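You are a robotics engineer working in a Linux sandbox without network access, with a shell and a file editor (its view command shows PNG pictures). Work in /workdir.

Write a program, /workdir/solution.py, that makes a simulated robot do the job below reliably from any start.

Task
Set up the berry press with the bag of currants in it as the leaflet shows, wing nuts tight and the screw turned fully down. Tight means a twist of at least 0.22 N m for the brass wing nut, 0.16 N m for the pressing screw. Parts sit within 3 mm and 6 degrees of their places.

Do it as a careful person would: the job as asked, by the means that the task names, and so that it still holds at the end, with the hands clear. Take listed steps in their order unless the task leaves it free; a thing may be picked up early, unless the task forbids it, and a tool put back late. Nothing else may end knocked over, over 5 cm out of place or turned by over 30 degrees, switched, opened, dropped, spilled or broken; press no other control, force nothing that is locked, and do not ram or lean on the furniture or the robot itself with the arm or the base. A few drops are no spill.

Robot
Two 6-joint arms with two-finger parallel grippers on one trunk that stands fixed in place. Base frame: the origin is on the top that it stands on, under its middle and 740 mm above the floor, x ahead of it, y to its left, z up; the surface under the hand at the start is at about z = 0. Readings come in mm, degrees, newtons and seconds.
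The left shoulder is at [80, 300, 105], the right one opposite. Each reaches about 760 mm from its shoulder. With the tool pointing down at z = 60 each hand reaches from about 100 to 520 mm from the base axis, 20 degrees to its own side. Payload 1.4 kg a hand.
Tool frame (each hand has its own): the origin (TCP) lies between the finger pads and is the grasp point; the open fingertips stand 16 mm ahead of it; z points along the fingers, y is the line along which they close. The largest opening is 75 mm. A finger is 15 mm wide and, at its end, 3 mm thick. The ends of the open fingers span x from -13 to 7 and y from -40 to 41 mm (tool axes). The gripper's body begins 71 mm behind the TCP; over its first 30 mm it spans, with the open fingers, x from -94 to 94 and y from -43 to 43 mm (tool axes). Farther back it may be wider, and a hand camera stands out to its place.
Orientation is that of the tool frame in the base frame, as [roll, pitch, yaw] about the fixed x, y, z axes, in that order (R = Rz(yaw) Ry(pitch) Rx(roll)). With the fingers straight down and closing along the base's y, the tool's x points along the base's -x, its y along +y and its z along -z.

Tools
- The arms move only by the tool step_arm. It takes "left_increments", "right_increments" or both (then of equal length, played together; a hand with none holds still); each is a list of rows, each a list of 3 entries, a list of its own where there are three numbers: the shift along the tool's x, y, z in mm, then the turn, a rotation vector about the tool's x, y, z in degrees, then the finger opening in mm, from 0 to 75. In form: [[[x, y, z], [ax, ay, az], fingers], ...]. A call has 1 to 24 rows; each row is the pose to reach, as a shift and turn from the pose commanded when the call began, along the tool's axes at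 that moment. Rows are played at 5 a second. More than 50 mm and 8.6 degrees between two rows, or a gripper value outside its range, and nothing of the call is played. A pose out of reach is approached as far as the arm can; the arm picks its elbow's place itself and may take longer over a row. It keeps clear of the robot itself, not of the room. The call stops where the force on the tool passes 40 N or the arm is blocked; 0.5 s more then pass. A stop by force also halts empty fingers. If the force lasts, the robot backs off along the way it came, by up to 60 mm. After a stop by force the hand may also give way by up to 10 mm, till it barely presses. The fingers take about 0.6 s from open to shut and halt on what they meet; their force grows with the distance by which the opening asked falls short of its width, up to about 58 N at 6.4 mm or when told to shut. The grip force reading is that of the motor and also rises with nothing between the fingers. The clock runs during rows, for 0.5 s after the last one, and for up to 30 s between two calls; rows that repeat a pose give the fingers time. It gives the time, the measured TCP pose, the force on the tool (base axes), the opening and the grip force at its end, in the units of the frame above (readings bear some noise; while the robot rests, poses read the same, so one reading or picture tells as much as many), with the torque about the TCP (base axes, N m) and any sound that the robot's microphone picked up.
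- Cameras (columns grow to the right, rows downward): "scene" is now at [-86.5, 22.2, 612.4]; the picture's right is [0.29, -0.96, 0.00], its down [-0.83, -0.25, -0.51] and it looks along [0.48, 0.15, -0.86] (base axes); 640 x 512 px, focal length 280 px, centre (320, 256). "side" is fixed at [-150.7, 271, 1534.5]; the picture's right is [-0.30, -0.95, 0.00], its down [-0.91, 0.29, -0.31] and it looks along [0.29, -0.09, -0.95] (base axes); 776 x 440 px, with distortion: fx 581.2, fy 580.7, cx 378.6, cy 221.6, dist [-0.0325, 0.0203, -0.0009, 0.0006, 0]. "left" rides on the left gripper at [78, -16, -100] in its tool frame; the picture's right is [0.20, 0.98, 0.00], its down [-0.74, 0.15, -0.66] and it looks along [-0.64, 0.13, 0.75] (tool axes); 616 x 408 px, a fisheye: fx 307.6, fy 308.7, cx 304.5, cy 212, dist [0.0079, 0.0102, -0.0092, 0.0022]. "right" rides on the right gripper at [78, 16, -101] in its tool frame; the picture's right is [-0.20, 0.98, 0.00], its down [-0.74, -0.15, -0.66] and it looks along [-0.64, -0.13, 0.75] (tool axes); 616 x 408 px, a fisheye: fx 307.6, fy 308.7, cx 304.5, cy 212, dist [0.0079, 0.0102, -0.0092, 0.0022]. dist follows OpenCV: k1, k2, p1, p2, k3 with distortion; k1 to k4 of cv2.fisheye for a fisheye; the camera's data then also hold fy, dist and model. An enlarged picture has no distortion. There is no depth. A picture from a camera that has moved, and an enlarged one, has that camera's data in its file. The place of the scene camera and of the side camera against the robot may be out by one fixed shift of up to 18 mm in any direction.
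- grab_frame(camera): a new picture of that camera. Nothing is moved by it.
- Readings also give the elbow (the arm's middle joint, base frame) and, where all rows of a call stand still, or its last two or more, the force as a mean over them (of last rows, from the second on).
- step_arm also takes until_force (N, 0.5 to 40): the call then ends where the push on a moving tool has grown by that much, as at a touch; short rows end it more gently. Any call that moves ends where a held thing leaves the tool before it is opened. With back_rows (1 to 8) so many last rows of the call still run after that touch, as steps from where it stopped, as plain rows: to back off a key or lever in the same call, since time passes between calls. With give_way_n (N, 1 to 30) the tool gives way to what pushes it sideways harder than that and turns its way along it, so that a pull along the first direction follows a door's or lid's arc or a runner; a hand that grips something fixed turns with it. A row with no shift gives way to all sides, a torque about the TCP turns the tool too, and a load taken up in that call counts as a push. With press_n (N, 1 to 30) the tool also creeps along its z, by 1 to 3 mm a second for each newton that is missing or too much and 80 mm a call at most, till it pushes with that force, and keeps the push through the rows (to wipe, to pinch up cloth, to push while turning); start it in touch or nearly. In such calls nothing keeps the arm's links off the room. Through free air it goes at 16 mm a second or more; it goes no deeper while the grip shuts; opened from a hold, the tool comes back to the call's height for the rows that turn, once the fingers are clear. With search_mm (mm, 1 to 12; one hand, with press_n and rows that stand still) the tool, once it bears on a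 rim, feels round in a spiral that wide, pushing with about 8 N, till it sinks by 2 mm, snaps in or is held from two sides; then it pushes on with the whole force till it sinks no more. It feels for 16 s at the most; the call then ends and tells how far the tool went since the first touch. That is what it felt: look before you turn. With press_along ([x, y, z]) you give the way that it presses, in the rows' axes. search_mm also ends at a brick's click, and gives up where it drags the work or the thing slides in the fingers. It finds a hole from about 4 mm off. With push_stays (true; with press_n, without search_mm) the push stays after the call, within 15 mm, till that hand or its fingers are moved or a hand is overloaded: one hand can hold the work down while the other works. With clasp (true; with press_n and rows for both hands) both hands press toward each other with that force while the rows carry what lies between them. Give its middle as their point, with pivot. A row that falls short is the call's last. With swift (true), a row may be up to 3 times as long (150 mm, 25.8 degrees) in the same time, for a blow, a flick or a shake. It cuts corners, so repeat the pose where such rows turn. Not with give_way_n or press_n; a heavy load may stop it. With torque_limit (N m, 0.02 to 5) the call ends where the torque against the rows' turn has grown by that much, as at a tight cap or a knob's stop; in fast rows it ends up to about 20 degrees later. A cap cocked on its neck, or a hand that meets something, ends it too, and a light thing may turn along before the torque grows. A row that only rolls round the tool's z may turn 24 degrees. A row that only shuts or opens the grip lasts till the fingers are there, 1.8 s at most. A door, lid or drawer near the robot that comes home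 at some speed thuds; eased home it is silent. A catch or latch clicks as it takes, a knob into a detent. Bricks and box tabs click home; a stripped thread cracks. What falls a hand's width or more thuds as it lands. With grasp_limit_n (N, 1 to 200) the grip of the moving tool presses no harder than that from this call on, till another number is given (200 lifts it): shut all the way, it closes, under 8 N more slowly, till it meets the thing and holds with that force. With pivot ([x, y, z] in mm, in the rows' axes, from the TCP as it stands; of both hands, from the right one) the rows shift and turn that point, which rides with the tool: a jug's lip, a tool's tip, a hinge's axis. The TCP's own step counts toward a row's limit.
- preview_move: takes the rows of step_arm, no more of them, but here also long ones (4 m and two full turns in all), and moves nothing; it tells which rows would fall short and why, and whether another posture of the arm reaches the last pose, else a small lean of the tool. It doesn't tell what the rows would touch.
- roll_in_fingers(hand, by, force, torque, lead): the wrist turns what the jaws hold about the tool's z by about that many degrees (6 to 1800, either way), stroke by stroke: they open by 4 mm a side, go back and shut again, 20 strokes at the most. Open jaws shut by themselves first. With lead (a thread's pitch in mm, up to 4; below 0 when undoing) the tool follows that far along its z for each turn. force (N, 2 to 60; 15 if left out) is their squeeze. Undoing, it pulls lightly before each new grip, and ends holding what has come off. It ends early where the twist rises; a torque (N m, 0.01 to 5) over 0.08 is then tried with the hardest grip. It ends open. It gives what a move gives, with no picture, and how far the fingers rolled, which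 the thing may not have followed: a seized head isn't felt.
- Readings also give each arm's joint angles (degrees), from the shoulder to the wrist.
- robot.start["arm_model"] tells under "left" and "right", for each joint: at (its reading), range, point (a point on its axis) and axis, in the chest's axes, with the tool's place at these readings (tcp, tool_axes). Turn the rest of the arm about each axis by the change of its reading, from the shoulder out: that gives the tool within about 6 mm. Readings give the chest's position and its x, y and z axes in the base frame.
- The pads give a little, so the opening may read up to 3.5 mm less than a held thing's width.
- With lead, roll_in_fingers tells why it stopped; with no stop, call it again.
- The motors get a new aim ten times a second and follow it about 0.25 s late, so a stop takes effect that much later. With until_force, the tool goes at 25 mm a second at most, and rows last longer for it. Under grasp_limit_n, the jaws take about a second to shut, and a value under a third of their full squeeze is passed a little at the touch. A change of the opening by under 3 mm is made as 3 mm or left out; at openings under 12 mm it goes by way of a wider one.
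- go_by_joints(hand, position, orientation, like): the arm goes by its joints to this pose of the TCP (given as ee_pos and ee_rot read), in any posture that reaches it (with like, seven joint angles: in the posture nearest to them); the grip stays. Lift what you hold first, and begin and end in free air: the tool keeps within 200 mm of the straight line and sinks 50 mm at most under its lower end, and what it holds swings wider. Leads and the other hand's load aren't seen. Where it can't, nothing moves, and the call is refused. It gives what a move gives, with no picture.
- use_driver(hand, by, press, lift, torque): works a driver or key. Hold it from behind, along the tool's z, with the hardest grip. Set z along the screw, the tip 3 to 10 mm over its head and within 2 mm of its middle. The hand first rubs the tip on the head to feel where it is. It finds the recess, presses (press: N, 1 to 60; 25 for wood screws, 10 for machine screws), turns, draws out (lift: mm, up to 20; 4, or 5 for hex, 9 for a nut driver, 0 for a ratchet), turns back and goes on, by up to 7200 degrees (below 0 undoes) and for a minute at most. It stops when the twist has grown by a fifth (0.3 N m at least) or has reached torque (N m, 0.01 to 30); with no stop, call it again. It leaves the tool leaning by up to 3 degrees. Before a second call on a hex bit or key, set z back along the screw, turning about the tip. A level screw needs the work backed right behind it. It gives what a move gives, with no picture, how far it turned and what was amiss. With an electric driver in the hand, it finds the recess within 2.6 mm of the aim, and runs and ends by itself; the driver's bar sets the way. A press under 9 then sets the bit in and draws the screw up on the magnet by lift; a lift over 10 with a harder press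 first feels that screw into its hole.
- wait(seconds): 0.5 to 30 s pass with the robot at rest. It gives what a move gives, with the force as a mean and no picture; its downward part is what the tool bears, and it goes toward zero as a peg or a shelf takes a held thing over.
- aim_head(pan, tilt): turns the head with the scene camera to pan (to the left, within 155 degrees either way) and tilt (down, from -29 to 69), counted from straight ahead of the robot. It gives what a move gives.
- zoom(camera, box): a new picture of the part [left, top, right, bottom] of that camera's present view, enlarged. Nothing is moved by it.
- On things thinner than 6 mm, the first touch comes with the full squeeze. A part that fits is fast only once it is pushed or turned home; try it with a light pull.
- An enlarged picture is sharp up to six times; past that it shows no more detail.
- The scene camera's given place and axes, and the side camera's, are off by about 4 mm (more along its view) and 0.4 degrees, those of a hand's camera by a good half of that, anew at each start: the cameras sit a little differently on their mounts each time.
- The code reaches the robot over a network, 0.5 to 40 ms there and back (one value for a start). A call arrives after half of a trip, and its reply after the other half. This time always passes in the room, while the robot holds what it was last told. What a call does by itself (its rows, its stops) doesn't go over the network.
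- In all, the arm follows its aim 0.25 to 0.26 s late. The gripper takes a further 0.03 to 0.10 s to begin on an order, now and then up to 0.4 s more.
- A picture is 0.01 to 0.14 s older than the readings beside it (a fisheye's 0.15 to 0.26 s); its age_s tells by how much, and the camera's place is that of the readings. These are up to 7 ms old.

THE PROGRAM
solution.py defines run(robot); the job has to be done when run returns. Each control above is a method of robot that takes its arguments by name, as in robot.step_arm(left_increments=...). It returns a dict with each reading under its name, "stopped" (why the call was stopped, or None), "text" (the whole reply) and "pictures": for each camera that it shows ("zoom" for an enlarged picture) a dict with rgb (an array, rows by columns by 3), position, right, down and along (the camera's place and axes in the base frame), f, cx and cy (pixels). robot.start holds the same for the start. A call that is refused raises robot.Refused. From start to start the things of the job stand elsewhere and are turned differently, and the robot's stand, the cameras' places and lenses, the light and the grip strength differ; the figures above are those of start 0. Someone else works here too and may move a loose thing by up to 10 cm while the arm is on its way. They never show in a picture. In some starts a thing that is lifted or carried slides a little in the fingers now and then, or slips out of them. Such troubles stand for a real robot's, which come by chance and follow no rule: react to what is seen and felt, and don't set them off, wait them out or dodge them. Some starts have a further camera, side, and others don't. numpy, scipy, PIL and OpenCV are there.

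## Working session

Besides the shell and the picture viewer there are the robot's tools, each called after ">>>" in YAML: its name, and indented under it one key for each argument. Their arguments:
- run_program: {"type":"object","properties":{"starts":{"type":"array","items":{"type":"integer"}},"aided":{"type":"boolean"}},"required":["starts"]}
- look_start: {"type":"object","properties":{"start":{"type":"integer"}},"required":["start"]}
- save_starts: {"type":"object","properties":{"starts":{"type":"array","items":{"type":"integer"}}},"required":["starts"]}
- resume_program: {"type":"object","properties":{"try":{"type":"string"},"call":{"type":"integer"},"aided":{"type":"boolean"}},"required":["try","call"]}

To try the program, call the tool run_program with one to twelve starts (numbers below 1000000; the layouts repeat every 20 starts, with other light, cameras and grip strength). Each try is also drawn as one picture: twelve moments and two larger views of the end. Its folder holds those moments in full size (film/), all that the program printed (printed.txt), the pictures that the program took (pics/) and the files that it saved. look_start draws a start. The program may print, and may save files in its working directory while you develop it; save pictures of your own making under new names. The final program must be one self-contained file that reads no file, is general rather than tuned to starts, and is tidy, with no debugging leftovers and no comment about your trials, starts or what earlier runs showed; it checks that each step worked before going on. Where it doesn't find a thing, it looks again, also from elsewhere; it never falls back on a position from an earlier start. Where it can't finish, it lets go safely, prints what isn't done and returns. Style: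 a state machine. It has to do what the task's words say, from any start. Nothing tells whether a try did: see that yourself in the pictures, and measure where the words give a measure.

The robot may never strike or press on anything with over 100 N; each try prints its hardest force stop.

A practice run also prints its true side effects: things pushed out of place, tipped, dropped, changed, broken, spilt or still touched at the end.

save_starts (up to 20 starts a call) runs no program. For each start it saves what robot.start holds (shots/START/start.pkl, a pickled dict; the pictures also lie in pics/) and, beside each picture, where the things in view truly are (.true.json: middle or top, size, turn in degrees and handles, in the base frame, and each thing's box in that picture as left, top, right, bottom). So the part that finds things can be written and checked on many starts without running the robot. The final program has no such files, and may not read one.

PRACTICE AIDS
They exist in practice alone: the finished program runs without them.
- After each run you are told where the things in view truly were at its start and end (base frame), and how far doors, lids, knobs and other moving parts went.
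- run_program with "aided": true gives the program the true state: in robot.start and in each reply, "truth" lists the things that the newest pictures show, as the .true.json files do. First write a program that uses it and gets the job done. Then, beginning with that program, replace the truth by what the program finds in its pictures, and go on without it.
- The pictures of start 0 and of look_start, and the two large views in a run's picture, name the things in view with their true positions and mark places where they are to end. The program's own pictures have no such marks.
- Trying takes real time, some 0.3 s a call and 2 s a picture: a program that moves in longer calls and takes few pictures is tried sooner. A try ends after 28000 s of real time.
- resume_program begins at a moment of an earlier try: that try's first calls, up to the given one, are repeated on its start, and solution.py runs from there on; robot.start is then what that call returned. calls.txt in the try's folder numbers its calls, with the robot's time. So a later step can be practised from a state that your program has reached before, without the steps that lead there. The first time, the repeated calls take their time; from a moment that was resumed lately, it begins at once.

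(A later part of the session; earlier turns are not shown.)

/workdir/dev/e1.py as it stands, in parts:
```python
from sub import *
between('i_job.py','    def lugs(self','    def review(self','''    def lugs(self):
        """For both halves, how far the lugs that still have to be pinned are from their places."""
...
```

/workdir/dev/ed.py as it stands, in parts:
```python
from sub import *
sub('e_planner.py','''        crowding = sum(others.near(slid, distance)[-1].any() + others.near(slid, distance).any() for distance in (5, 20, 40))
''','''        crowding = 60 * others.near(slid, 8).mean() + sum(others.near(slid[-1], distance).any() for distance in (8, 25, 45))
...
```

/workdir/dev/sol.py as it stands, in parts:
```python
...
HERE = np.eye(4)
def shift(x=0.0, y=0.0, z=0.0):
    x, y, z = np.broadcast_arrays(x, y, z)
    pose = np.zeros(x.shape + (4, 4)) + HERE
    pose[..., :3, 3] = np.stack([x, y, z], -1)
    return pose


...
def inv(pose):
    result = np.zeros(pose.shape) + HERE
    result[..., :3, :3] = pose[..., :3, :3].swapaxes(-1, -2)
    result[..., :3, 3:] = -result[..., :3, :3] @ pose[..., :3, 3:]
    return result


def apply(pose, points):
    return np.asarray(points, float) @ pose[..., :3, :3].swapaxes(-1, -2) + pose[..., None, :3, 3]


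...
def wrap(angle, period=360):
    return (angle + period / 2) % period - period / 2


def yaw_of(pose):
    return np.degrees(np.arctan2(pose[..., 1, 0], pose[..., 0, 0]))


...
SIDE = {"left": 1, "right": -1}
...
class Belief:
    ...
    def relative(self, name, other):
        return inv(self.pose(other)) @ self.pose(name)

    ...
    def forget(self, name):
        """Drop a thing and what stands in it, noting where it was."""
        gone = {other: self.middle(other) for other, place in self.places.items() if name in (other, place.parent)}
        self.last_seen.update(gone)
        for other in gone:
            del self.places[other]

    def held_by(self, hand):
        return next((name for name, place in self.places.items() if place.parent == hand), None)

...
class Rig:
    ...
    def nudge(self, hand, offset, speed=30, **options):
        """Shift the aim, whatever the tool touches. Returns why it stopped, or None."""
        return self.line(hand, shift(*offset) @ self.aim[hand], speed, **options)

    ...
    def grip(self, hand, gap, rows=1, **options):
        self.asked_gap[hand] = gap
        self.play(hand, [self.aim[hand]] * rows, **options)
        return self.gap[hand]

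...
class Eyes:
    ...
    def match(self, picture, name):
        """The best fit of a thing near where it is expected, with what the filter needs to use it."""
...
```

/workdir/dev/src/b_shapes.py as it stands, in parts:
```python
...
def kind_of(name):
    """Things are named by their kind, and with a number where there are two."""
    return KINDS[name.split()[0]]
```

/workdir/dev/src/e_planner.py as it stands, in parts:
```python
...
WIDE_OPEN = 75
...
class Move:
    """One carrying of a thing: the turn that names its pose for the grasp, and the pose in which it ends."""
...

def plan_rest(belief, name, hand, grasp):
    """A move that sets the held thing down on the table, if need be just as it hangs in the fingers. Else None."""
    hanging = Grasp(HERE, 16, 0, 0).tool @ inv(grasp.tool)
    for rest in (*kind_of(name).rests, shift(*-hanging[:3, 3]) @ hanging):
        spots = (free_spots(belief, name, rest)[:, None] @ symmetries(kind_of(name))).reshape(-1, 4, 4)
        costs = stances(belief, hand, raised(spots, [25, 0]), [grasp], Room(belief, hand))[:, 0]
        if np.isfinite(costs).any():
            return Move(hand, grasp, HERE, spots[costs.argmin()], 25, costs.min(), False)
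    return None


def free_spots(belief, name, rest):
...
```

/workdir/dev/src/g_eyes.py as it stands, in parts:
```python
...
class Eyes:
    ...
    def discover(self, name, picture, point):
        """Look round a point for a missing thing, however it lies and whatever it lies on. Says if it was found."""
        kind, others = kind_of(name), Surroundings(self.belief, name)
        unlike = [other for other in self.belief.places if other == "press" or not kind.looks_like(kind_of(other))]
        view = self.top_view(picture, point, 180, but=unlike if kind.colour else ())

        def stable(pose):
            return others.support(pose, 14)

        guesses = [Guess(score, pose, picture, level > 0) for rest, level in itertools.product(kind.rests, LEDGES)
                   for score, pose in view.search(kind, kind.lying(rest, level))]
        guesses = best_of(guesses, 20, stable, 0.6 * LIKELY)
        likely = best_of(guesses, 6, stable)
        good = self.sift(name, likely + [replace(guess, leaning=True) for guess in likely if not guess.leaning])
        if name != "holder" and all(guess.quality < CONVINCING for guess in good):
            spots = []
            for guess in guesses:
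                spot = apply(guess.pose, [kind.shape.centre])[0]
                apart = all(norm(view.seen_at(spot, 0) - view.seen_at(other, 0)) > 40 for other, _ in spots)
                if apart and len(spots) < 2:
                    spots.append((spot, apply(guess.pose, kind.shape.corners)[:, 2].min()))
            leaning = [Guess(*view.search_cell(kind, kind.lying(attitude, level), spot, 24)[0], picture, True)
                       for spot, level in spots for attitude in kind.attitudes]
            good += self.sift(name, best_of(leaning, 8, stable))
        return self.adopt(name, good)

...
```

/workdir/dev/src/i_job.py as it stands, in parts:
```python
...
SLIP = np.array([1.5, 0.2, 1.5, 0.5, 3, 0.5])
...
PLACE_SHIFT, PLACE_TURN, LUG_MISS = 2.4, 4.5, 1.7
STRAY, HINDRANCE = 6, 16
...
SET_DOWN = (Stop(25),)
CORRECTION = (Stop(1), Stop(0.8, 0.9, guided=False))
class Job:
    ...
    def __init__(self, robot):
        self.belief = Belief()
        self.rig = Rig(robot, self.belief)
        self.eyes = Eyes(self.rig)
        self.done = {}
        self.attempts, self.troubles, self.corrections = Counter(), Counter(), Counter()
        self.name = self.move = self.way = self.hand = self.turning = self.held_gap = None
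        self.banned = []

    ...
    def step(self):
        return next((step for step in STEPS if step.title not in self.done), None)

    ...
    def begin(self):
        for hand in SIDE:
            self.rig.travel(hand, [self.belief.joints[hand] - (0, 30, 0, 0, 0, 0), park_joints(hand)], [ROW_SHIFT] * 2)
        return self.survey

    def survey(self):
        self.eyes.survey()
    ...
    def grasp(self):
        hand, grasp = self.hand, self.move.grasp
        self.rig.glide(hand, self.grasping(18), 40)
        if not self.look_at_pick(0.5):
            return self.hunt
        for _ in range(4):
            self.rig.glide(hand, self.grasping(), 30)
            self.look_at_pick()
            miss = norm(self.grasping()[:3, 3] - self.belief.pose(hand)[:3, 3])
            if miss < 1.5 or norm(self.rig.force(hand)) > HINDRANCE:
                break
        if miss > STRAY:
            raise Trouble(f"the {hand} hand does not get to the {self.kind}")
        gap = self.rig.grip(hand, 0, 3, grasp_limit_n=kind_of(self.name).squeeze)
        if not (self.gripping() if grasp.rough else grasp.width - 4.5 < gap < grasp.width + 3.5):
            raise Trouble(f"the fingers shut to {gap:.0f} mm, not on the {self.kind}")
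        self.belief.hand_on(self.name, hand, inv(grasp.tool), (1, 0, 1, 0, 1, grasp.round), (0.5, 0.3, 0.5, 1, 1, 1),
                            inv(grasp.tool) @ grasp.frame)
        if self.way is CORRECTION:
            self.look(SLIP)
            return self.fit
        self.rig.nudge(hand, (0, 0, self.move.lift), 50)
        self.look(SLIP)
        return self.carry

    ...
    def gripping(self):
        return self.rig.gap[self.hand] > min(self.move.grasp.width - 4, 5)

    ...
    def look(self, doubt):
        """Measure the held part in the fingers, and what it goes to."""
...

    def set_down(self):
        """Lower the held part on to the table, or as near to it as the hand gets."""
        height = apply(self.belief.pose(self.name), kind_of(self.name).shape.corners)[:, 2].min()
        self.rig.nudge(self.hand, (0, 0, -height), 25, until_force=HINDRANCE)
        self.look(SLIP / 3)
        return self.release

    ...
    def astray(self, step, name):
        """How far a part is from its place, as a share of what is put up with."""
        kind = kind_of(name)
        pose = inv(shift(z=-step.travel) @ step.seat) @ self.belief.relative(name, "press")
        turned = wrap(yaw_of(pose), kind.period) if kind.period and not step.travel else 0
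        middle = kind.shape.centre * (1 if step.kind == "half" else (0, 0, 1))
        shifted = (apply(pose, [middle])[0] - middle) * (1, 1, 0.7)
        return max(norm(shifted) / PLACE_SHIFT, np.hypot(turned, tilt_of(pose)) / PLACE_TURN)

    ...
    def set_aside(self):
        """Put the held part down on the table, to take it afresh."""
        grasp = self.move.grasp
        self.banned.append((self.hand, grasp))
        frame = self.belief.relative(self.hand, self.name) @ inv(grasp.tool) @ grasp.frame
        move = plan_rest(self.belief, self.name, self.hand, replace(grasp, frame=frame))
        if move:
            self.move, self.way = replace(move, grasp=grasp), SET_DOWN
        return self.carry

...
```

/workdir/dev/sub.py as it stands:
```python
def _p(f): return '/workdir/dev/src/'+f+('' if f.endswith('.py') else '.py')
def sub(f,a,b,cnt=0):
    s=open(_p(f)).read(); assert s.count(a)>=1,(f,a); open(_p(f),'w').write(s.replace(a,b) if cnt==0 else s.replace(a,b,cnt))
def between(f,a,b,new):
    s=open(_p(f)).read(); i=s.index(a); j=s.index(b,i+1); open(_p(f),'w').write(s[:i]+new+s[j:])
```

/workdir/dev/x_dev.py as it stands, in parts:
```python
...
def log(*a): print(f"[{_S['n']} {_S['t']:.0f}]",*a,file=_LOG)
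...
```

```bash
cd /workdir/dev && tail -32 /workdir/runs/050_start103/log.txt | cut -c1-420 | grep -v "see . pin\|see . half"; grep -n "==\|Trouble\|FOUND" /workdir/runs/050_start103/log.txt | awk -F'[][ ]' '$2>=550 && $2<=830' | cut -d: -f2- | cut -c1-130 | sed 's/ wall.*//' | grep -v "== wind\|== recover\|== search"
```

```text
[1038 1534] == tighten_screw | screw screw  wall 2101
[1039 1536]   > step_arm l 7r 1.2 -46.5 -1.1 | 0.0 -0.2 -0.0 g0  @ 310.7 53.7 209.5 F -1.3 2.2 -2.4 M -0.02 0.01 -0.03 gap 0.0 0.0  
[1040 1536]     see l press OK q0.80 v0.16 inn -0.6 -0.7 0.1 0.1 0.0 -0.0 | on table -0.7 0.1 0.0 0.0 0.0 0.0 | at 349.4 50.1 0.0
[1040 1536]     see l screw OK q0.56 v0.52 inn -1.0 -1.1 -0.4 -0.3 0.2 -6.5 | on press 1.4 0.3 1.5 -0.9 -1.4 8.4 | press 3.7 -1.3 126.9 -2.0 -0.0 124.5
[1041 1538]   > step_arm l 8r 3.4 30.6 -3.3 | 0.1 0.2 0.2 g0  @ 321.8 76.3 208.6 F -0.2 -3.8 2.4 M 0.08 0.03 0.00 gap 0.0 0.0  
[1042 1539]   > step_arm l 2r -0.9 3.3 0.7 | 0.0 0.0 0.0 g0  @ 322.2 76.7 208.5 F -2.5 -3.2 0.3 M 0.09 0.01 -0.01 gap 0.0 0.2  
[1043 1540]   > step_arm l 2r -0.9 3.3 0.6 | 0.0 0.0 0.0 g0  @ 322.8 76.9 208.3 F -6.7 -1.6 -2.9 M -0.06 -0.08 0.00 gap 0.0 0.1  
[1044 1541]   > step_arm l 2r -0.9 3.3 0.6 | 0.0 0.0 0.0 g0  @ 323.2 77.4 208.4 F -6.7 -2.0 -2.4 M -0.05 -0.11 0.01 gap 0.0 0.1  
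[1045 1542]   > step_arm l 2r -0.8 3.3 0.6 | 0.0 0.0 0.0 g0  @ 323.5 77.7 208.3 F -8.3 -2.0 0.1 M 0.01 -0.05 0.01 gap 0.0 0.1  
[1046 1543]   > step_arm l 2r -0.8 3.4 0.5 | 0.0 0.0 0.0 g0  @ 324.5 78.8 208.3 F -8.4 -3.7 -2.0 M 0.00 -0.07 -0.07 gap 0.0 0.1  
[1047 1544]   > step_arm l 2r -0.8 3.4 0.6 | 0.0 0.0 0.0 g0  @ 325.1 79.4 208.1 F -9.9 -3.7 -2.0 M -0.02 -0.01 -0.05 gap 0.0 0.1  
[1048 1545]   > step_arm l 2r -0.8 3.3 0.6 | 0.0 0.0 0.0 g0  @ 326.0 80.4 208.2 F -8.7 -6.7 -0.8 M 0.09 0.04 -0.03 gap 0.0 0.0  
[1049 1547]   > step_arm l 8r 3.6 -50.8 -1.8 | -0.0 -0.1 -0.1 g0  @ 310.7 58.4 208.4 F 0.2 0.7 -1.7 M 0.02 0.03 -0.02 gap 0.0 0.0  
[1049 1547] == leave | screw screw  wall 2120
[1050 1549]   > step_arm l 6r -20.6 -0.9 -24.5 | 0.0 0.0 0.0 g0  @ 312.1 56.7 243.3 F -1.3 2.7 -3.1 M 0.00 -0.01 -0.03 gap 0.0 0.0  
[1051 1549]     see l press OK q0.83 v0.09 inn -0.6 -0.6 0.4 0.1 -0.0 0.1 | on table -0.7 0.1 0.0 0.0 0.0 0.0 | at 349.4 50.1 0.0
[1051 1549]     see l screw OK q0.64 v0.73 inn -1.5 -0.2 -2.4 -0.0 -0.6 -7.6 | on press 1.7 -0.2 0.4 -0.6 -1.4 0.8 | press 3.8 -1.5 125.7 -1.8 -0.3 117.0
[1052 1551]   > step_arm l 7r 39.1 34.4 2.0 | 0.2 23.0 -22.1 g0  @ 309.6 100.3 215.4 F -3.2 0.4 -0.7 M -0.02 -0.09 0.00 gap 0.0 0.2  
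[1053 1552]   > step_arm l 1r 0.0 0.0 0.0 | 0.0 0.0 0.0 g75  @ 310.1 99.7 215.1 F -1.0 1.6 -0.5 M -0.04 -0.03 -0.01 gap 75.0 0.0  
[1054 1552]     see l press OK q0.73 v0.47 inn 0.4 0.5 -0.1 0.1 0.0 0.2 | on table -0.7 0.1 0.0 0.0 0.0 0.0 | at 349.4 50.1 0.0
[1054 1552]     see l screw OK q0.64 v0.72 inn -0.6 -0.5 -1.0 -0.4 -0.2 -2.2 | on press 1.9 -0.2 0.0 -0.5 -1.4 -0.2 | press 4.1 -1.4 125.4 -1.7 -0.4 115.9
[1054 1552] == plan | END screw  wall 2128
[1054 1552] == finish | END screw  wall 2128
[1055 1558]   > step_arm l 24r 577.5 455.8 -224.5 | -65.5 -28.0 -117.2 g75  @ -133.6 726.7 187.5 F 1.4 -4.9 -1.6 M -0.02 -0.07 0.03 gap 75.0 0.0  
[1056 1559]   > step_arm l 3r -0.6 90.4 4.8 | -7.3 -1.5 -7.1 g75  @ -216.6 693.1 184.1 F 0.7 -1.4 0.3 M 0.02 -0.09 -0.01 gap 75.0 0.1  
[1056 1559] FINAL {'grid': '0.3 -0.6 29.0 0.5 -0.5 179.9', 'right half': '0.9 0.3 36.0 0.1 -0.1 -89.8', 'left half': '0.8 0.2 36.0 -0.0 -0.1 91.1', 'front pin': '-72.2 -0.8 52.3 0.1 0.6 44.8', 'back pin': '72.4 0.9 53.0 -0.2 -0.0 -75.0', 'bag': '0.3 -0.8 44.8 -0.1 0.0 -44.8', 'disc': '1.7 -0.6 98.1 0.1 -1.7 -74.0', 'yoke': '0.5 -0.5 143.8 0.4 -0.5 0.3', 'left nut': '0.1 100.0 158.1 -0.7 0.1 142.1', 'right nut': '0.0 
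[550 749] == grasp | right nut nut 2 
[559 756] == carry | right nut nut 2 
[560 758] !! Trouble the right arm was stopped: stopped in row 5 (right hand): the held thing left the tool; the commanded pose is
[561 760] == hunt | right nut nut 2 
[564 762]     discover r nut 2 474.2 -119.7 0.0 FOUND 499.5 -119.3 12.9 tilt 91 1s
[568 771] == audit | right nut nut 2 
[570 775] == plan | right nut nut 2 
[570 775] == approach | right nut nut 2 right lean 32 w39.46709007300815 cost 8.1 final True
[572 779] == grasp | right nut nut 2 
[581 786] !! Trouble the fingers shut to 19 mm, not on the nut
[586 797] == hunt | right nut nut 2 
[590 805]     discover r nut 2 502.9 -118.4 0.0 FOUND 489.5 -68.4 8.8 tilt 130 1s
[594 814] == audit | right nut nut 2 
[596 818] == plan | right nut nut 2 
[596 818] == approach | right nut nut 2 right lean -32 w42.0 cost 11.7 final False
[598 826] == grasp | right nut nut 2 
[605 831] == carry | right nut nut 2 
[607 834] == set_down | right nut nut 2 
[609 836] == release | right nut nut 2 
[612 840] == hunt | right nut nut 2 
[615 847]     discover s nut 2 221.9 -201.3 0.0 FOUND 211.2 -193.2 18.8 tilt 127 1s
[621 861] == audit | right nut nut 2 
[623 864] == plan | right nut nut 2 
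[625 875] == approach | right nut nut 2 left lean -16 w42.0 cost 9.8 final False
[628 884] == grasp | right nut nut 2 
[641 893] == carry | right nut nut 2 
[643 898] == set_down | right nut nut 2 
[645 900] == release | right nut nut 2 
[648 903] == hunt | right nut nut 2 
[651 913]     discover s nut 2 219.8 201.5 0.0 FOUND 215.9 199.4 11.4 tilt 93 1s
[656 924] == audit | right nut nut 2 
[658 927] == plan | right nut nut 2 
[658 927] == approach | right nut nut 2 left lean 56 w43 cost 6.5 final True
[660 934] == grasp | right nut nut 2 
[665 938] !! Trouble the fingers shut to 29 mm, not on the nut
[670 948] == hunt | right nut nut 2 
[671 948]     discover s nut 2 214.2 199.5 0.0 FOUND 210.2 200.2 8.8 tilt 130 1s
[676 958] == audit | right nut nut 2 
[678 961] == plan | right nut nut 2 
[678 961] == approach | right nut nut 2 left lean 16 w42.0 cost 10.0 final False
[680 969] == grasp | right nut nut 2 
[687 975] == carry | right nut nut 2 
[689 980] == set_down | right nut nut 2 
[691 982] == release | right nut nut 2 
[694 985] == hunt | right nut nut 2 
[697 996]     discover s nut 2 172.2 -152.7 0.0 FOUND 179.2 -156.5 8.8 tilt 130 1s
[702 1010] == audit | right nut nut 2 
[704 1012] == plan | right nut nut 2 
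[704 1012] == approach | right nut nut 2 right lean 16 w42.0 cost 10.0 final False
[706 1019] == grasp | right nut nut 2 
[715 1026] == carry | right nut nut 2 
[718 1032] == set_down | right nut nut 2 
[720 1034] == release | right nut nut 2 
[723 1038] == hunt | right nut nut 2 
[726 1048]     discover s nut 2 220.8 149.5 0.0 FOUND 220.7 142.9 20.2 tilt 91 1s
[732 1062] == audit | right nut nut 2 
[734 1065] == plan | right nut nut 2 
[734 1065] == approach | right nut nut 2 left lean 16 w39.46709007300815 cost 7.0 final True
[736 1070] == grasp | right nut nut 2 
[745 1076] == carry | right nut nut 2 
[746 1078] !! Trouble the left arm was stopped: stopped in row 4 (left hand): the held thing left the tool; the commanded pose is 
[747 1080] == hunt | right nut nut 2 
[750 1084]     discover l nut 2 256.2 139.7 0.0 FOUND 241.6 165.0 11.8 tilt 130 1s
[755 1096] == audit | right nut nut 2 
[757 1099] == plan | right nut nut 2 
[757 1099] == approach | right nut nut 2 left lean 16 w42.0 cost 9.8 final False
[759 1107] == grasp | right nut nut 2 
[768 1114] == carry | right nut nut 2 
[769 1116] !! Trouble the left arm was stopped: stopped in row 5 (left hand): the held thing left the tool; the commanded pose is 
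[770 1118] == hunt | right nut nut 2 
[773 1124]     discover s nut 2 234.2 156.2 0.0 FOUND 235.7 165.1 11.0 tilt 0 1s
[778 1136] == audit | right nut nut 2 
[780 1139] == plan | right nut nut 2 
[782 1147] == approach | right nut nut 2 right lean 24 w43 cost 2.7 final True
[785 1157] == grasp | right nut nut 2 
[792 1163] == carry | right nut nut 2 
[794 1167] == fit | right nut nut 2 
[800 1172] == release | right nut nut 2 
[802 1174] == check | right nut nut 2 
[803 1174] == plan | right nut nut 2 
[803 1174] == prepare_nut | right nut nut 2 
```

```bash
cd /workdir/dev && grep "see . screw" /workdir/runs/050_start103/log.txt | tail -48 | sed 's/| on.*| press/|/' | cut -c1-130 | awk 'NR%2'; W=170 ./lg 050_start102 724 742 'see . (press|half|pin)'; grep -h FINAL /workdir/runs/04[357]*/log.txt /workdir/runs/050*/log.txt | grep -o "'left nut.*" | cut -c1-170
```

```text
[21 18]     see s screw NO q0.21 v0.86 inn -0.9 -1.2 0.7 0.5 -0.3 -3.1 | on holder 0.0 0.0 0.0 0.0 0.0 0.0 | at 263.6 -347.2 6.0
[946 1428]     see r screw OK q0.68 v0.86 inn -0.1 -2.2 2.1 0.8 0.4 -0.0 | on table -0.9 -0.8 0.0 0.0 0.0 0.0 | at 300.6 -336.4 6.
[950 1432]     see r screw OK q0.60 v0.78 inn -0.6 -0.1 0.0 0.8 -0.2 0.4 | on table -0.9 -1.3 0.0 0.0 0.0 -0.1 | at 300.8 -336.9 6
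[955 1440]     see r screw OK q0.55 v0.76 inn -2.9 -0.6 1.9 -0.1 1.2 2.5 | on right -2.5 -0.6 1.2 0.8 -2.0 0.5 | at 148.0 -189.6 3
[961 1445]     see r screw OK q0.60 v0.91 inn 1.2 -1.4 -0.8 0.6 -1.1 -0.3 | on table -2.4 0.8 -0.7 -0.6 0.1 0.4 | at 146.2 -186.3 
[968 1464]     see l screw OK q0.59 v1.00 inn -0.6 -1.1 -1.3 -0.3 0.4 0.2 | on table -2.9 -1.7 -0.9 -0.6 -0.2 1.1 | at 145.7 -188.
[972 1467]     see l screw OK q0.59 v1.00 inn 0.9 -1.1 0.6 -0.3 0.1 0.1 | on table -2.4 -1.7 -0.5 -0.7 -0.1 1.0 | at 146.2 -188.9 
[977 1471]     see l screw OK q0.75 v0.90 inn 0.6 -0.6 -0.7 -0.6 -0.6 2.8 | on left -0.8 0.3 0.3 -2.7 -0.5 0.4 | at 147.2 -189.2 2
[981 1477]     see l screw OK q0.86 v0.88 inn -0.1 -0.2 -0.1 -0.0 0.1 0.1 | 0.6 -0.6 166.0 0.1 -0.0 -74.9
[987 1482]     see l screw OK q0.72 v0.98 inn 1.7 -2.3 -1.7 0.3 -0.1 -0.2 | 1.6 -0.2 154.6 0.3 -0.3 -74.5
[992 1493]     see l screw OK q0.67 v0.42 inn 0.7 0.6 0.2 0.1 -0.2 0.5 | -0.3 -0.7 155.2 0.9 0.8 106.0
[1000 1500]     see l screw OK q0.54 v0.55 inn 2.0 -0.4 0.3 0.4 -0.4 3.5 | 0.1 -0.3 149.2 0.9 -0.1 154.2
[1008 1507]     see l screw OK q0.59 v0.73 inn -0.9 -0.6 1.1 0.2 0.8 -0.6 | -0.2 -0.2 144.3 0.8 -0.1 177.8
[1016 1514]     see l screw OK q0.59 v0.79 inn -0.9 0.8 -0.3 1.1 0.3 -4.4 | 0.0 -0.8 138.7 -0.6 -0.3 -161.1
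[1024 1521]     see l screw OK q0.68 v0.77 inn -0.3 0.4 0.2 1.3 0.3 -1.0 | 0.7 -1.1 133.9 -0.1 -0.6 -136.9
[1032 1528]     see l screw OK q0.66 v0.82 inn -0.1 1.2 0.5 1.3 0.2 -2.6 | 1.1 -0.8 128.2 0.1 -0.4 -97.9
[1040 1536]     see l screw OK q0.56 v0.52 inn -1.0 -1.1 -0.4 -0.3 0.2 -6.5 | 3.7 -1.3 126.9 -2.0 -0.0 124.5
[1054 1552]     see l screw OK q0.64 v0.72 inn -0.6 -0.5 -1.0 -0.4 -0.2 -2.2 | 4.1 -1.4 125.4 -1.7 -0.4 115.9
[724 1094] >l 4r -3.1 -2.9 5.4 | -0.7 1.9 0.7 g0 @ 332.9 236.7 227.5 F 2.3 -0.8 -2.5 M -0.04 0.03 -0.03 gap 13.7 60.0 left hand out of reach, approached as far as the arm
[725 1094] see l yoke OK q0.75 v0.26 inn 0.1 -0.1 -1.3 -0.5 0.1 -0.0 | press -0.1 0.1 143.9 2.7 -0.2 -179.9
[725 1094] see l screw OK q0.84 v0.87 inn -0.1 0.1 -0.1 0.0 -0.0 -0.0 | press -3.9 -4.6 171.4 -1.8 0.7 -58.8
[726 1095] >l 4r -3.2 -3.1 5.6 | -0.6 1.8 0.8 g0 @ 333.0 237.3 227.6 F 1.5 -1.6 -0.8 M -0.04 0.10 0.00 gap 13.7 59.2 left hand out of reach, approached as far as the arm 
[727 1095] see l yoke OK q0.75 v0.26 inn 0.6 0.3 2.0 1.2 0.2 -0.5 | press -0.2 0.0 143.9 2.7 -0.2 -179.9
[727 1095] see l screw OK q0.83 v0.87 inn -0.3 -0.3 -0.1 0.1 0.1 0.1 | press -3.8 -3.5 171.4 -1.2 0.6 -58.6
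[728 1096] >l 4r -3.2 -2.4 5.4 | -1.0 1.2 0.7 g0 @ 331.7 237.2 227.5 F 0.7 -0.9 -2.2 M -0.05 0.08 0.00 gap 13.7 60.6 left hand out of reach, approached as far as the arm 
[729 1096] see l yoke OK q0.73 v0.25 inn -0.3 -0.2 -1.1 -0.5 0.5 0.1 | press -0.1 0.1 143.8 2.8 -0.2 -179.9
[729 1096] see l screw OK q0.82 v0.87 inn -0.0 -0.1 0.2 0.0 0.0 0.0 | press -4.7 -3.3 171.4 -0.8 0.6 -58.9
[730 1096] >l 4r -2.7 -1.9 6.3 | -0.8 0.9 0.4 g0 @ 332.0 237.3 228.5 F 1.0 -0.1 -0.9 M -0.03 0.06 -0.02 gap 13.7 59.9 left hand out of reach, approached as far as the arm
[731 1096] see l yoke OK q0.74 v0.26 inn 0.2 -0.0 1.0 0.2 0.5 -0.0 | press -0.2 0.1 143.9 2.8 -0.2 -179.9
[731 1096] see l screw OK q0.82 v0.87 inn -0.1 -0.0 -0.3 0.0 0.0 0.0 | press -4.3 -3.3 172.1 -0.6 0.3 -58.8
[732 1098] >l 4r -3.3 -2.0 6.6 | -0.8 0.6 0.6 g0 @ 332.0 237.3 228.4 F 0.6 0.1 -0.8 M -0.01 0.08 -0.02 gap 13.7 60.2 left hand out of reach, approached as far as the arm 
[733 1098] see l yoke OK q0.73 v0.26 inn 0.8 0.3 1.9 0.9 0.3 -0.3 | press -0.3 0.0 143.9 2.9 -0.2 -179.9
[733 1098] see l screw OK q0.81 v0.87 inn -0.2 -0.1 0.0 -0.0 0.1 0.1 | press -4.4 -3.3 172.1 -0.5 0.3 -58.7
[734 1099] >l 4r -3.2 -2.0 6.5 | -0.9 0.5 0.5 g0 @ 331.5 237.0 228.5 F 1.5 -1.5 -1.0 M -0.06 0.08 -0.06 gap 13.7 60.6 left hand out of reach, approached as far as the arm
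[735 1099] see l yoke OK q0.74 v0.26 inn 0.2 -0.0 0.8 0.5 0.3 -0.1 | press -0.3 0.1 143.9 2.9 -0.2 -179.9
[735 1099] see l screw OK q0.81 v0.87 inn -0.0 0.1 -0.1 -0.0 0.2 0.2 | press -4.7 -3.5 172.1 -0.4 0.2 -58.8
[736 1100] >l 4r -3.0 -2.0 7.0 | -0.8 0.4 0.5 g0 @ 331.5 237.0 228.4 F 1.0 -2.2 -0.9 M -0.06 0.09 -0.01 gap 13.7 60.3 left hand out of reach, approached as far as the arm
[737 1100] see l yoke OK q0.75 v0.26 inn 0.4 0.0 0.9 0.6 0.2 -0.2 | press -0.3 0.1 143.9 3.0 -0.2 -179.9
[737 1100] see l screw OK q0.82 v0.88 inn -0.0 -0.1 -0.0 -0.0 0.0 0.0 | press -4.7 -3.5 172.0 -0.4 0.2 -58.7
[738 1101] >l 4r 4.9 0.7 6.2 | 1.1 -4.6 -1.4 g0 @ 337.8 241.5 232.1 F -0.9 2.0 -2.9 M 0.01 0.01 0.00 gap 13.7 59.6 
[738 1101] !! Trouble the screw does not go into its place
[738 1101] == recover | screw screw wall 1566
[739 1101] see l yoke OK q0.69 v0.26 inn -0.3 -0.4 1.3 1.0 -0.8 0.1 | press 0.1 0.3 143.9 2.9 -0.2 -179.7
[739 1101] see l screw OK q0.83 v0.87 inn -0.2 -0.2 0.3 0.1 0.1 0.1 | press -1.7 -1.2 175.0 -4.2 1.9 -56.8
[740 1103] >l 4r 12.8 0.3 -7.8 g0 @ 337.5 241.2 247.5 F 0.0 1.4 -4.4 M -0.02 -0.02 -0.04 gap 13.7 59.8 
[740 1103] == set_aside | screw screw wall 1568
[740 1103] == carry | screw screw wall 1569
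[741 1107] >l 18r -269.2 107.2 -68.7 | 24.9 -60.0 -93.2 g0 @ 227.5 50.2 54.1 F 0.9 -1.4 -1.5 M 0.05 -0.01 -0.03 gap 13.7 59.7 
[742 1107] see l screw OK q0.81 v0.88 inn -0.2 -0.4 -0.3 -0.6 -0.5 -0.2 | at 249.8 15.1 33.3
[742 1107] == set_down | screw screw wall 1576
'left nut': '0.2 99.9 158.0 -0.2 -0.3 159.1', 'right nut': '0.0 -100.1 158.1 0.5 -0.4 -130.1', 'screw': '1.2 -1.0 125.3 -0.1 -0.4 -50.5'}
'left nut': '0.1 99.9 157.9 0.1 -0.4 -35.6', 'right nut': '0.2 -100.0 157.9 0.5 0.2 -145.3', 'screw': '2.6 -1.6 125.9 -0.1 -1.3 -65.5'}
'left nut': '0.1 99.8 158.0 -1.0 0.1 173.9', 'right nut': '0.1 -99.8 158.4 -0.2 -0.5 -38.8', 'screw': '2.8 -0.8 125.3 -1.1 -0.5 126.6'}
'left nut': '0.1 101.1 158.9 1.0 -0.1 -114.3', 'front pin': '-71.4 0.4 50.9 -0.6 -0.1 14.3', 'right nut': '0.1 -99.9 158.0 -0.2 0.1 110.6', 'screw': '1.7 1.1 125.4 1.2 0.
'left nut': '0.2 99.6 158.0 0.3 -0.7 -111.8', 'right nut': '-0.0 -100.1 158.2 0.1 -0.8 -149.0', 'screw': '1.8 -1.2 125.7 -0.1 -1.0 -63.8'}
'left nut': '0.1 100.1 158.2 0.0 -0.2 23.7', 'right nut': '0.1 -100.2 158.0 -0.6 0.4 156.5', 'screw': '2.7 0.1 125.2 0.7 -0.6 -120.8'}
'left nut': '0.4 99.7 157.8 -0.0 -1.2 -21.4', 'right nut': '0.0 -99.7 158.3 -0.3 -0.0 -9.9', 'screw': '3.7 -1.0 124.9 2.0 -0.6 -147.9'}
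'left nut': '0.0 99.4 157.6 -0.2 -0.3 -34.7', 'right nut': '0.2 -100.1 158.3 -0.1 -0.1 50.4', 'screw': '2.5 -1.4 125.5 0.0 -1.3 -70.6'}
'left nut': '0.2 100.0 158.9 -0.0 -1.1 40.5', 'right nut': '0.3 -100.0 158.0 -0.7 -0.2 169.4', 'screw': '2.1 1.0 125.2 0.4 -1.2 45.8'}
'left nut': '0.0 99.9 158.0 -0.4 -0.2 53.2', 'right nut': '0.3 -100.1 157.6 0.4 0.3 -176.1', 'front pin': '-72.1 0.6 51.9 0.1 0.5 30.0', 'screw': '2.0 0.7 125.4 0.5 -0.5 
'left nut': '0.2 99.6 157.9 -0.1 -0.6 -36.4', 'right nut': '0.1 -100.0 158.0 0.1 -0.2 126.9', 'screw': '1.6 -1.7 125.2 -0.8 -0.4 71.8'}
'left nut': '0.1 100.1 158.9 -0.2 -0.5 39.9', 'right nut': '0.1 -99.8 158.0 -0.2 -0.3 47.4', 'screw': '1.3 1.6 125.2 0.1 -0.6 74.7'}
'left nut': '0.1 99.7 158.0 -0.5 -0.4 34.4', 'right nut': '0.0 -99.7 158.0 -0.7 0.2 122.5', 'screw': '3.3 -0.4 125.6 -1.2 -0.4 117.0'}
'left nut': '0.2 100.0 157.8 0.4 0.2 -141.3', 'right nut': '0.1 -100.1 158.2 -0.4 -0.4 -24.8', 'screw': '1.9 -0.0 125.2 1.3 -0.2 -104.1'}
'left nut': '0.2 100.1 159.4 0.9 -0.1 -142.2', 'right nut': '0.1 -100.0 158.1 -0.0 -0.1 22.2', 'screw': '1.3 1.1 125.5 0.5 -0.2 -105.1'}
'left nut': '0.1 99.7 158.1 -0.5 -0.6 -7.6', 'right nut': '-0.2 -99.5 158.4 0.7 -0.9 -145.8', 'screw': '0.4 -0.0 125.6 0.3 0.1 -53.8'}
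'left nut': '0.0 100.1 158.3 1.3 -0.4 -113.4', 'right nut': '0.3 -99.7 158.1 -0.4 -0.7 32.6', 'screw': '1.1 -0.0 125.4 -0.0 -0.1 -51.2'}
'left nut': '0.1 99.4 157.7 0.3 -0.3 -126.4', 'right nut': '-0.2 -99.9 158.2 -0.1 0.3 112.8', 'screw': '2.5 1.4 125.3 1.5 -0.2 -104.2'}
'left nut': '0.3 99.7 158.0 -0.4 -0.5 67.2', 'right nut': '0.2 -99.6 158.1 -0.3 -0.7 32.5', 'screw': '1.7 -0.9 125.5 0.2 -0.9 -79.4'}
'left nut': '0.4 99.8 157.9 0.4 -0.3 -19.5', 'right nut': '0.1 -100.5 157.9 -0.5 0.1 49.7', 'screw': '2.8 0.3 125.4 0.9 -1.0 -49.2'}
'left nut': '0.1 100.0 158.1 -0.7 0.1 142.1', 'right nut': '0.0 -100.0 158.1 0.2 -0.1 -53.6', 'screw': '4.1 -1.4 125.4 -1.7 -0.4 115.9'}
'left nut': '0.1 99.8 158.0 0.1 -0.7 -5.1', 'right nut': '0.1 -99.5 158.6 -0.9 -0.1 140.0', 'screw': '0.8 -0.8 125.5 0.0 -0.2 -39.4'}
'left nut': '0.1 101.0 158.8 0.1 -0.9 64.9', 'right nut': '0.3 -99.9 158.1 -0.1 -0.5 20.9', 'screw': '1.5 0.9 125.5 -0.0 -1.4 76.4'}
```

```bash
cd /workdir/dev && python3 - <<'E'
import re
L=open('/workdir/runs/050_start100/log.txt').read().split('\n')
st=None
for l in L:
    m=re.match(r'\[(\d+) \d+\] == (\w+) \| (.*?) +wall',l)
    if m:
        st=m[2]
        if st=='approach': print(l[:90].split(' wall')[0])
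    if st=='check' and ' see ' in l and ' press OK' not in l and int(l[1:].split()[0])<470:
        o=re.sub(r'\| on.*\| press','|',l)[:125]
        if o!=globals().get('p'): print('    ',o)
        p=o
E
```

```text
[53 98] == approach | grid grid left lean 8 w56.7 cost 2.4 final True
     [74 127]     see l grid OK q0.78 v0.93 inn -0.3 0.2 -0.2 0.2 0.2 -0.2 | 0.8 -0.6 29.6 -0.3 0.3 179.9
[74 127] == approach | left half half 1 left lean 16 w6.4 cost 2.0 final True
     [96 162]     see l half 1 OK q0.61 v0.61 inn 1.1 -0.4 0.0 -0.3 0.1 -0.1 | 0.4 0.8 36.2 -0.3 -0.2 89.9
[96 162] == approach | right half half 2 left lean 24 w6.4 cost 2.1 final True
     [144 210]     see l half 1 OK q0.62 v0.82 inn -0.4 0.3 -0.5 -0.3 -0.3 -0.2 | -1.0 5.6 35.8 -0.1 -0.0 85.0
     [144 210]     see l half 2 OK q0.56 v0.74 inn 4.3 4.7 -0.4 0.3 -0.4 -0.5 | 0.5 1.2 35.9 -0.1 -0.5 -93.5
[144 210] == approach | left half half 1 left lean 16 w6.4 cost 0.9 final True
     [161 225]     see l half 2 OK q0.68 v0.60 inn -0.3 -1.7 1.3 -0.2 0.1 0.2 | -0.8 1.1 36.5 -0.2 -0.4 -93.5
     [161 225]     see l half 1 OK q0.66 v0.58 inn 0.1 -1.5 -0.1 -0.6 0.1 -0.1 | 1.0 -0.4 36.1 -0.5 -0.4 89.9
[161 225] == approach | right half half 2 left lean 16 w6.4 cost 1.0 final True
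     [180 241]     see l half 1 OK q0.61 v0.85 inn 0.3 -0.3 -0.4 -0.1 -0.1 0.3 | 1.2 1.5 35.8 -0.0 -0.4 91.2
     [180 241]     see l half 2 OK q0.62 v0.71 inn 0.2 0.1 -0.8 0.4 -0.4 -0.2 | 0.8 0.1 35.3 0.0 -0.6 -89.6
[180 241] == approach | front pin pin 2 left lean 40 w14.8 cost 2.0 final True
     [232 296]     see l half 1 OK q0.62 v0.83 inn 0.0 0.0 -0.6 0.1 0.1 0.1 | 0.8 1.0 35.6 -0.2 -0.2 90.7
     [232 296]     see l half 2 OK q0.62 v0.54 inn -0.3 -1.0 0.0 0.0 0.1 -0.2 | 1.5 -0.6 34.9 -0.0 -0.3 -90.6
     [232 296]     see l pin 2 OK q0.58 v0.64 inn 0.6 -0.7 -0.4 0.4 -1.1 -1.9 | -71.2 0.1 52.5 0.3 -0.3 -30.0
     [235 299]     see l half 1 OK q0.61 v0.92 inn -0.2 1.0 -0.5 -0.1 -0.0 -0.2 | 0.1 0.9 35.6 -0.2 -0.2 90.6
     [235 299]     see l half 2 OK q0.64 v0.68 inn -1.2 -3.0 1.0 -0.4 -0.1 -0.4 | 0.0 -0.2 34.9 -0.0 -0.3 -90.8
     [235 299]     see l pin 2 OK q0.65 v0.60 inn 0.5 -1.4 -2.6 -0.6 0.7 -0.2 | -72.3 -0.2 51.4 0.1 -0.1 -30.1
[235 299] == approach | left half half 1 left lean 16 w6.4 cost 0.9 final True
     [252 313]     see l half 2 OK q0.63 v0.56 inn -0.2 -0.2 0.8 0.3 -0.3 1.2 | -0.4 -0.0 34.9 -0.0 -0.3 -90.3
     [252 313]     see l pin 2 OK q0.63 v0.27 inn -0.2 0.4 2.0 -0.0 -0.6 0.1 | -72.3 -0.2 52.1 -0.0 -0.4 -30.1
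     [252 313]     see l half 1 OK q0.67 v0.47 inn 0.5 -0.6 -0.7 -0.3 0.1 0.2 | 0.6 0.4 35.6 -0.4 -0.3 90.1
[252 313] == approach | back pin pin 1 left lean 48 w14.8 cost 3.3 final True
     [304 366]     see l half 1 OK q0.62 v0.22 inn -0.3 0.9 0.6 -0.1 -0.4 0.2 | -0.1 1.6 35.0 0.0 -0.4 91.0
     [304 366]     see l half 2 OK q0.68 v0.35 inn 2.0 1.4 0.1 0.3 -0.1 4.8 | -1.8 -0.3 35.4 -0.0 -0.2 -86.4
     [304 366]     see l pin 2 NO  | -72.5 -1.5 52.2 0.0 -0.3 -30.1
     [304 366]     see l pin 1 OK q0.76 v0.34 inn -1.2 -0.4 0.5 1.5 0.3 -0.2 | 70.7 2.8 52.9 0.6 -0.4 -29.6
     [307 370]     see l half 1 OK q0.58 v0.92 inn -1.1 0.5 -0.0 -0.2 0.3 0.6 | -0.5 0.8 35.0 0.0 -0.4 91.4
     [307 370]     see l half 2 OK q0.65 v0.66 inn 0.4 -0.6 0.6 0.3 -0.1 -1.5 | -1.3 -0.5 35.4 -0.0 -0.2 -87.9
     [307 370]     see l pin 2 OK q0.56 v0.74 inn 1.3 -1.0 -3.9 -0.2 1.6 -0.3 | -73.0 -2.2 51.8 -0.0 -0.1 -30.1
     [307 370]     see l pin 1 OK q0.78 v0.45 inn 1.1 -0.3 -1.3 -0.8 0.4 -0.6 | 70.7 2.4 52.6 0.3 -0.2 -29.5
[307 370] == approach | front pin pin 2 left lean 16 w14.8 cost 1.3 final True
     [320 381]     see l half 1 OK q0.62 v0.58 inn -0.1 0.1 0.3 -0.0 0.2 -0.2 | -0.0 0.9 35.2 0.0 -0.3 91.2
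     [320 381]     see l half 2 OK q0.63 v0.55 inn 0.8 0.8 -0.8 0.2 -0.0 -0.8 | -0.3 -0.8 35.4 0.0 -0.2 -89.7
     [320 381]     see l pin 1 OK q0.69 v0.43 inn -0.1 -0.2 0.1 -0.7 0.2 -0.4 | 71.3 1.1 52.5 -0.1 -0.1 -29.6
     [320 381]     see l pin 2 OK q0.62 v0.70 inn 0.3 0.1 -0.4 -0.4 0.4 1.1 | -71.9 -0.7 52.8 -0.0 0.0 -14.6
     [323 385]     see l half 1 OK q0.60 v0.92 inn -0.3 0.4 0.3 0.1 0.2 0.3 | -0.2 0.7 35.2 0.0 -0.3 91.5
     [323 385]     see l half 2 OK q0.61 v0.67 inn -0.7 -0.6 1.0 -0.0 0.0 0.7 | -0.5 -0.5 35.4 0.0 -0.2 -89.2
     [323 385]     see l pin 1 OK q0.79 v0.48 inn 0.3 -1.1 -0.4 -1.4 0.1 -1.0 | 71.1 1.0 52.5 -0.1 -0.1 -29.6
     [323 385]     see l pin 2 OK q0.61 v0.70 inn 1.2 -0.4 -2.7 0.7 0.2 -1.6 | -71.7 -0.8 52.0 0.5 -0.1 -14.6
[323 385] == approach | bag bag left lean 24 w17 cost 0.9 final True
     [355 416]     see l half 1 OK q0.60 v0.45 inn 0.2 0.3 0.3 -0.0 -0.1 0.0 | -0.2 0.8 35.2 0.0 -0.3 91.4
     [355 416]     see l half 2 OK q0.57 v0.43 inn 0.8 -0.7 0.1 -0.2 -0.3 -0.7 | -0.7 -1.0 35.4 0.0 -0.2 -89.7
     [355 416]     see l pin 1 OK q0.59 v0.24 inn -0.1 0.2 -0.2 0.2 0.3 0.0 | 71.1 1.1 52.5 -0.0 -0.1 -29.6
     [355 416]     see l pin 2 OK q0.52 v0.41 inn -0.5 1.0 0.8 0.7 0.1 1.5 | -72.0 -0.6 52.3 0.4 -0.2 -14.6
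     [355 416]     see l bag OK q0.82 v0.49 inn -2.0 0.1 -1.0 -0.2 0.1 1.8 | -0.4 -0.1 44.7 -0.2 0.1 -30.7
[355 416] == approach | disc disc left lean 16 w37 cost 0.7 final True
     [378 442]     see l half 1 OK q0.65 v0.41 inn 0.3 0.1 0.3 -0.0 -0.2 0.1 | -0.6 0.7 35.3 -0.0 -0.3 91.3
     [378 442]     see l half 2 OK q0.67 v0.33 inn -0.7 -0.8 1.1 -0.4 0.0 -0.1 | -1.0 -0.7 35.5 -0.0 -0.2 -89.3
     [378 442]     see l pin 1 OK q0.85 v0.44 inn 1.8 0.5 -1.2 -0.4 0.4 0.8 | 71.0 1.1 52.6 -0.1 -0.1 -29.6
     [378 442]     see l pin 2 OK q0.76 v0.27 inn -1.0 1.5 -0.7 1.9 1.5 0.6 | -72.5 -0.6 52.2 0.3 -0.2 -14.6
     [378 442]     see l disc OK q0.56 v0.63 inn -5.1 -0.0 0.2 0.2 -1.5 -0.7 | -2.4 0.5 98.6 -0.2 -1.5 -29.2
[378 442] == approach | disc disc left lean 16 w37 cost 0.9 final True
     [397 460]     see l half 1 OK q0.61 v0.49 inn -0.0 0.2 0.4 0.2 0.0 0.0 | 0.8 0.0 35.4 0.0 -0.3 90.7
     [397 460]     see l half 2 OK q0.64 v0.39 inn 0.1 0.0 0.1 -0.0 -0.1 -0.0 | 1.3 -1.9 35.6 -0.0 -0.2 -90.4
     [397 460]     see l pin 1 OK q0.77 v0.43 inn 0.0 -1.0 0.2 -0.7 1.1 0.7 | 72.5 -1.0 52.6 -0.0 -0.0 -29.6
     [397 460]     see l pin 2 OK q0.49 v0.56 inn -0.5 -0.6 -2.0 -1.0 2.4 2.2 | -71.0 -0.8 51.8 0.4 -0.0 -14.6
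     [397 460]     see l disc OK q0.52 v0.61 inn 1.1 0.7 -0.5 -0.0 -0.3 -1.6 | 1.8 -0.3 98.4 -0.0 -0.3 -14.2
[399 467] == approach | yoke yoke right lean 40 w33.8 cost 4.0 final True
     [432 502]     see r half 1 OK q0.62 v0.13 inn -1.6 1.1 0.6 0.7 0.3 0.5 | 0.5 -0.2 35.4 0.0 -0.3 90.8
     [432 502]     see r half 2 OK q0.75 v0.04 inn 0.8 -1.2 1.3 -0.6 -1.0 0.1 | 1.1 -1.7 35.6 -0.0 -0.2 -90.3
     [432 502]     see r pin 1 OK q0.78 v0.43 inn 0.2 0.3 -0.4 -0.2 0.2 0.6 | 72.4 -0.9 52.6 -0.0 -0.0 -29.6
     [432 502]     see r pin 2 NO  | -71.0 -1.0 51.8 0.4 -0.1 -14.6
     [432 502]     see r yoke OK q0.66 v0.62 inn -4.2 -10.0 -1.4 0.3 -2.1 0.4 | 3.4 3.7 141.1 0.6 -1.9 0.7
[432 502] == approach | yoke yoke right lean 40 w33.8 cost 2.3 final True
     [453 518]     see r half 1 OK q0.64 v0.19 inn -0.8 0.6 0.4 0.3 0.4 -0.1 | 0.3 -0.1 35.4 0.0 -0.3 90.5
     [453 518]     see r half 2 OK q0.75 v0.21 inn 0.2 -0.1 0.3 -0.1 0.0 0.2 | 1.0 -1.7 35.6 -0.0 -0.2 -90.2
     [453 518]     see r pin 1 OK q0.77 v0.40 inn 0.7 -0.1 -0.6 -1.2 -0.8 -0.0 | 72.2 -1.0 52.6 -0.1 -0.0 -29.6
     [453 518]     see r pin 2 OK q0.68 v0.54 inn 0.1 1.1 0.3 0.2 -0.2 1.4 | -70.8 -0.4 52.2 0.3 -0.2 -14.6
     [453 518]     see r yoke OK q0.63 v0.78 inn 0.4 0.0 -0.4 -0.3 -1.6 0.7 | 0.5 -0.1 143.5 -0.3 -1.3 0.5
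[455 530] == approach | left nut nut 2 left lean 32 w43 cost 3.6 final True
[617 824] == approach | right nut nut 1 right lean 32 w21 cost 3.0 final True
[628 848] == approach | right nut nut 1 right lean 32 w21 cost 2.0 final True
[796 1149] == approach | screw screw right lean 40 w13.4 cost 5.6 final True
```

```bash
cd /workdir/dev && export OMP_NUM_THREADS=1 && grep -n "corners)\[:, 2\].min()" src/*.py; python3 - <<'E'
from sub import *
sub('e_planner.py','''def plan_rest(belief, name, hand, grasp):
    """A move that sets the held thing down on the table, if need be just as it hangs in the fingers. Else None."""
''','''def plan_rest(belief, name, hand, grasp, origin):
    """A move that sets the held thing down on the table: if need be just as it hangs, or with the tool at its origin."""
''',1)
sub('e_planner.py','''            return Move(hand, grasp, HERE, spots[costs.argmin()], 25, costs.min(), False)
    return None
''','''            return Move(hand, grasp, HERE, spots[costs.argmin()], 25, costs.min(), False)
    back = origin @ inv(grasp.tool)
    return Move(hand, grasp, HERE, shift(z=max(-kind_of(name).bottom(back), 0)) @ back, 25, 0, False)
''',1)
sub('i_job.py','''        move = plan_rest(self.belief, self.name, self.hand, replace(grasp, frame=frame))
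        if move:
            self.move, self.way = replace(move, grasp=grasp), SET_DOWN
''','''        move = plan_rest(self.belief, self.name, self.hand, replace(grasp, frame=frame), self.origin)
        self.move, self.way = replace(move, grasp=grasp), SET_DOWN
''',1)
sub('i_job.py','self.turning = self.held_gap = None','self.turning = self.held_gap = self.origin = None',1)
sub('i_job.py','''                            inv(grasp.tool) @ grasp.frame)
        if self.way is CORRECTION:
''','''                            inv(grasp.tool) @ grasp.frame)
        self.origin = self.belief.pose(hand)
        if self.way is CORRECTION:
''',1)
sub('i_job.py','''    def set_down(self):
        """Lower the held part on to the table, or as near to it as the hand gets."""
        height = apply(self.belief.pose(self.name), kind_of(self.name).shape.corners)[:, 2].min()
        self.rig.nudge(self.hand, (0, 0, -height), 25, until_force=HINDRANCE)
        self.look(SLIP / 3)
''','''    def lower(self):
        """Lower the held part on to the table, or as near to it as the hand gets."""
        height = kind_of(self.name).bottom(self.belief.pose(self.name))
        self.rig.nudge(self.hand, (0, 0, -height), 25, until_force=HINDRANCE)

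    def set_down(self):
        self.lower()
        self.look(SLIP / 3)
''',1)
sub('i_job.py','''        for hand in SIDE:
            if self.belief.held_by(hand):
                self.rig.grip(hand, WIDE_OPEN)
                del self.belief.places[self.belief.held_by(hand)]
''','''        if self.hand and self.belief.held_by(self.hand):
            if self.gripping():
                self.lower()
            self.rig.grip(self.hand, WIDE_OPEN)
            self.belief.forget(self.name)
''',1)
sub('i_job.py','''        """How far a part is from its place, as a share of what is put up with."""
        kind = kind_of(name)
        pose = inv(shift(z=-step.travel) @ step.seat) @ self.belief.relative(name, "press")
        turned = wrap(yaw_of(pose), kind.period) if kind.period and not step.travel else 0
''','''        """How far a part is from its place, as a share of what is put up with. On a thread it can only be too high."""
        kind = kind_of(name)
        pose = inv(step.seat) @ self.belief.relative(name, "press")
        if step.travel:
            return (pose[2, 3] + step.travel) / PLACE_SHIFT
        turned = wrap(yaw_of(pose), kind.period) if kind.period else 0
''',1)
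sub('g_eyes.py','''spots.append((spot, apply(guess.pose, kind.shape.corners)[:, 2].min()))''','''spots.append((spot, kind.bottom(guess.pose)))''',1)
E
sed -n 180,217p src/b_shapes.py
```

```text
src/b_shapes.py:207:        sunk = self.shape.corners[:, 2].min() - apply(rotation, self.shape.corners)[:, 2].min()
src/g_eyes.py:247:                    spots.append((spot, apply(guess.pose, kind.shape.corners)[:, 2].min()))
src/i_job.py:398:        height = apply(self.belief.pose(self.name), kind_of(self.name).shape.corners)[:, 2].min()
@dataclass(frozen=True, eq=False)
class Kind:
    """A sort of thing: its shape, its colour and the turn that leaves it the same (0: any).

    Its rests are the turns in which it can lie or be let go on the table, from the usual one to the most upset.
    Its likenesses are the turns about its axis in which it can be mistaken for itself.
    Above the height of its head it is of brass. Tilted by more than the most tilt, it is the same as tilted less.
    """
    shape: Shape
    colour: str
    period: int
    rests: tuple = (HERE,)
    squeeze: float = 60
    clarity: float = 1
    likenesses: tuple = ()
    head: float = np.inf
    most_tilt: float = 180

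    def colours(self, points):
        return np.where(points[..., 2] > self.head, COLOURS.index("brass"), COLOURS.index(self.colour or "dark"))

    def looks_like(self, other):
        return np.isin(self.colours(self.shape.corners), other.colours(other.shape.corners)).any()

    def lying(self, rotation, level=0):
        """The pose in which it lies on a level, turned so, with its middle over the origin."""
        x, y, _ = apply(rotation, [self.shape.centre])[0]
        sunk = self.shape.corners[:, 2].min() - apply(rotation, self.shape.corners)[:, 2].min()
        return shift(-x, -y, level + sunk) @ rotation

    @cached_property
    def attitudes(self):
        """Turns that bring each side of it up, for when it leans on something."""
        step = np.clip(1100 / self.shape.radius, 12, 22)
        tilts = np.linspace(0, self.most_tilt, int(self.most_tilt / step) + 1)
        return [turn(X, tilt) @ turn(Z, spin) for tilt in tilts for spin in
                np.linspace(0, self.period, int(self.period * np.sin(np.radians(tilt)) / step) + 1, endpoint=False)]
```

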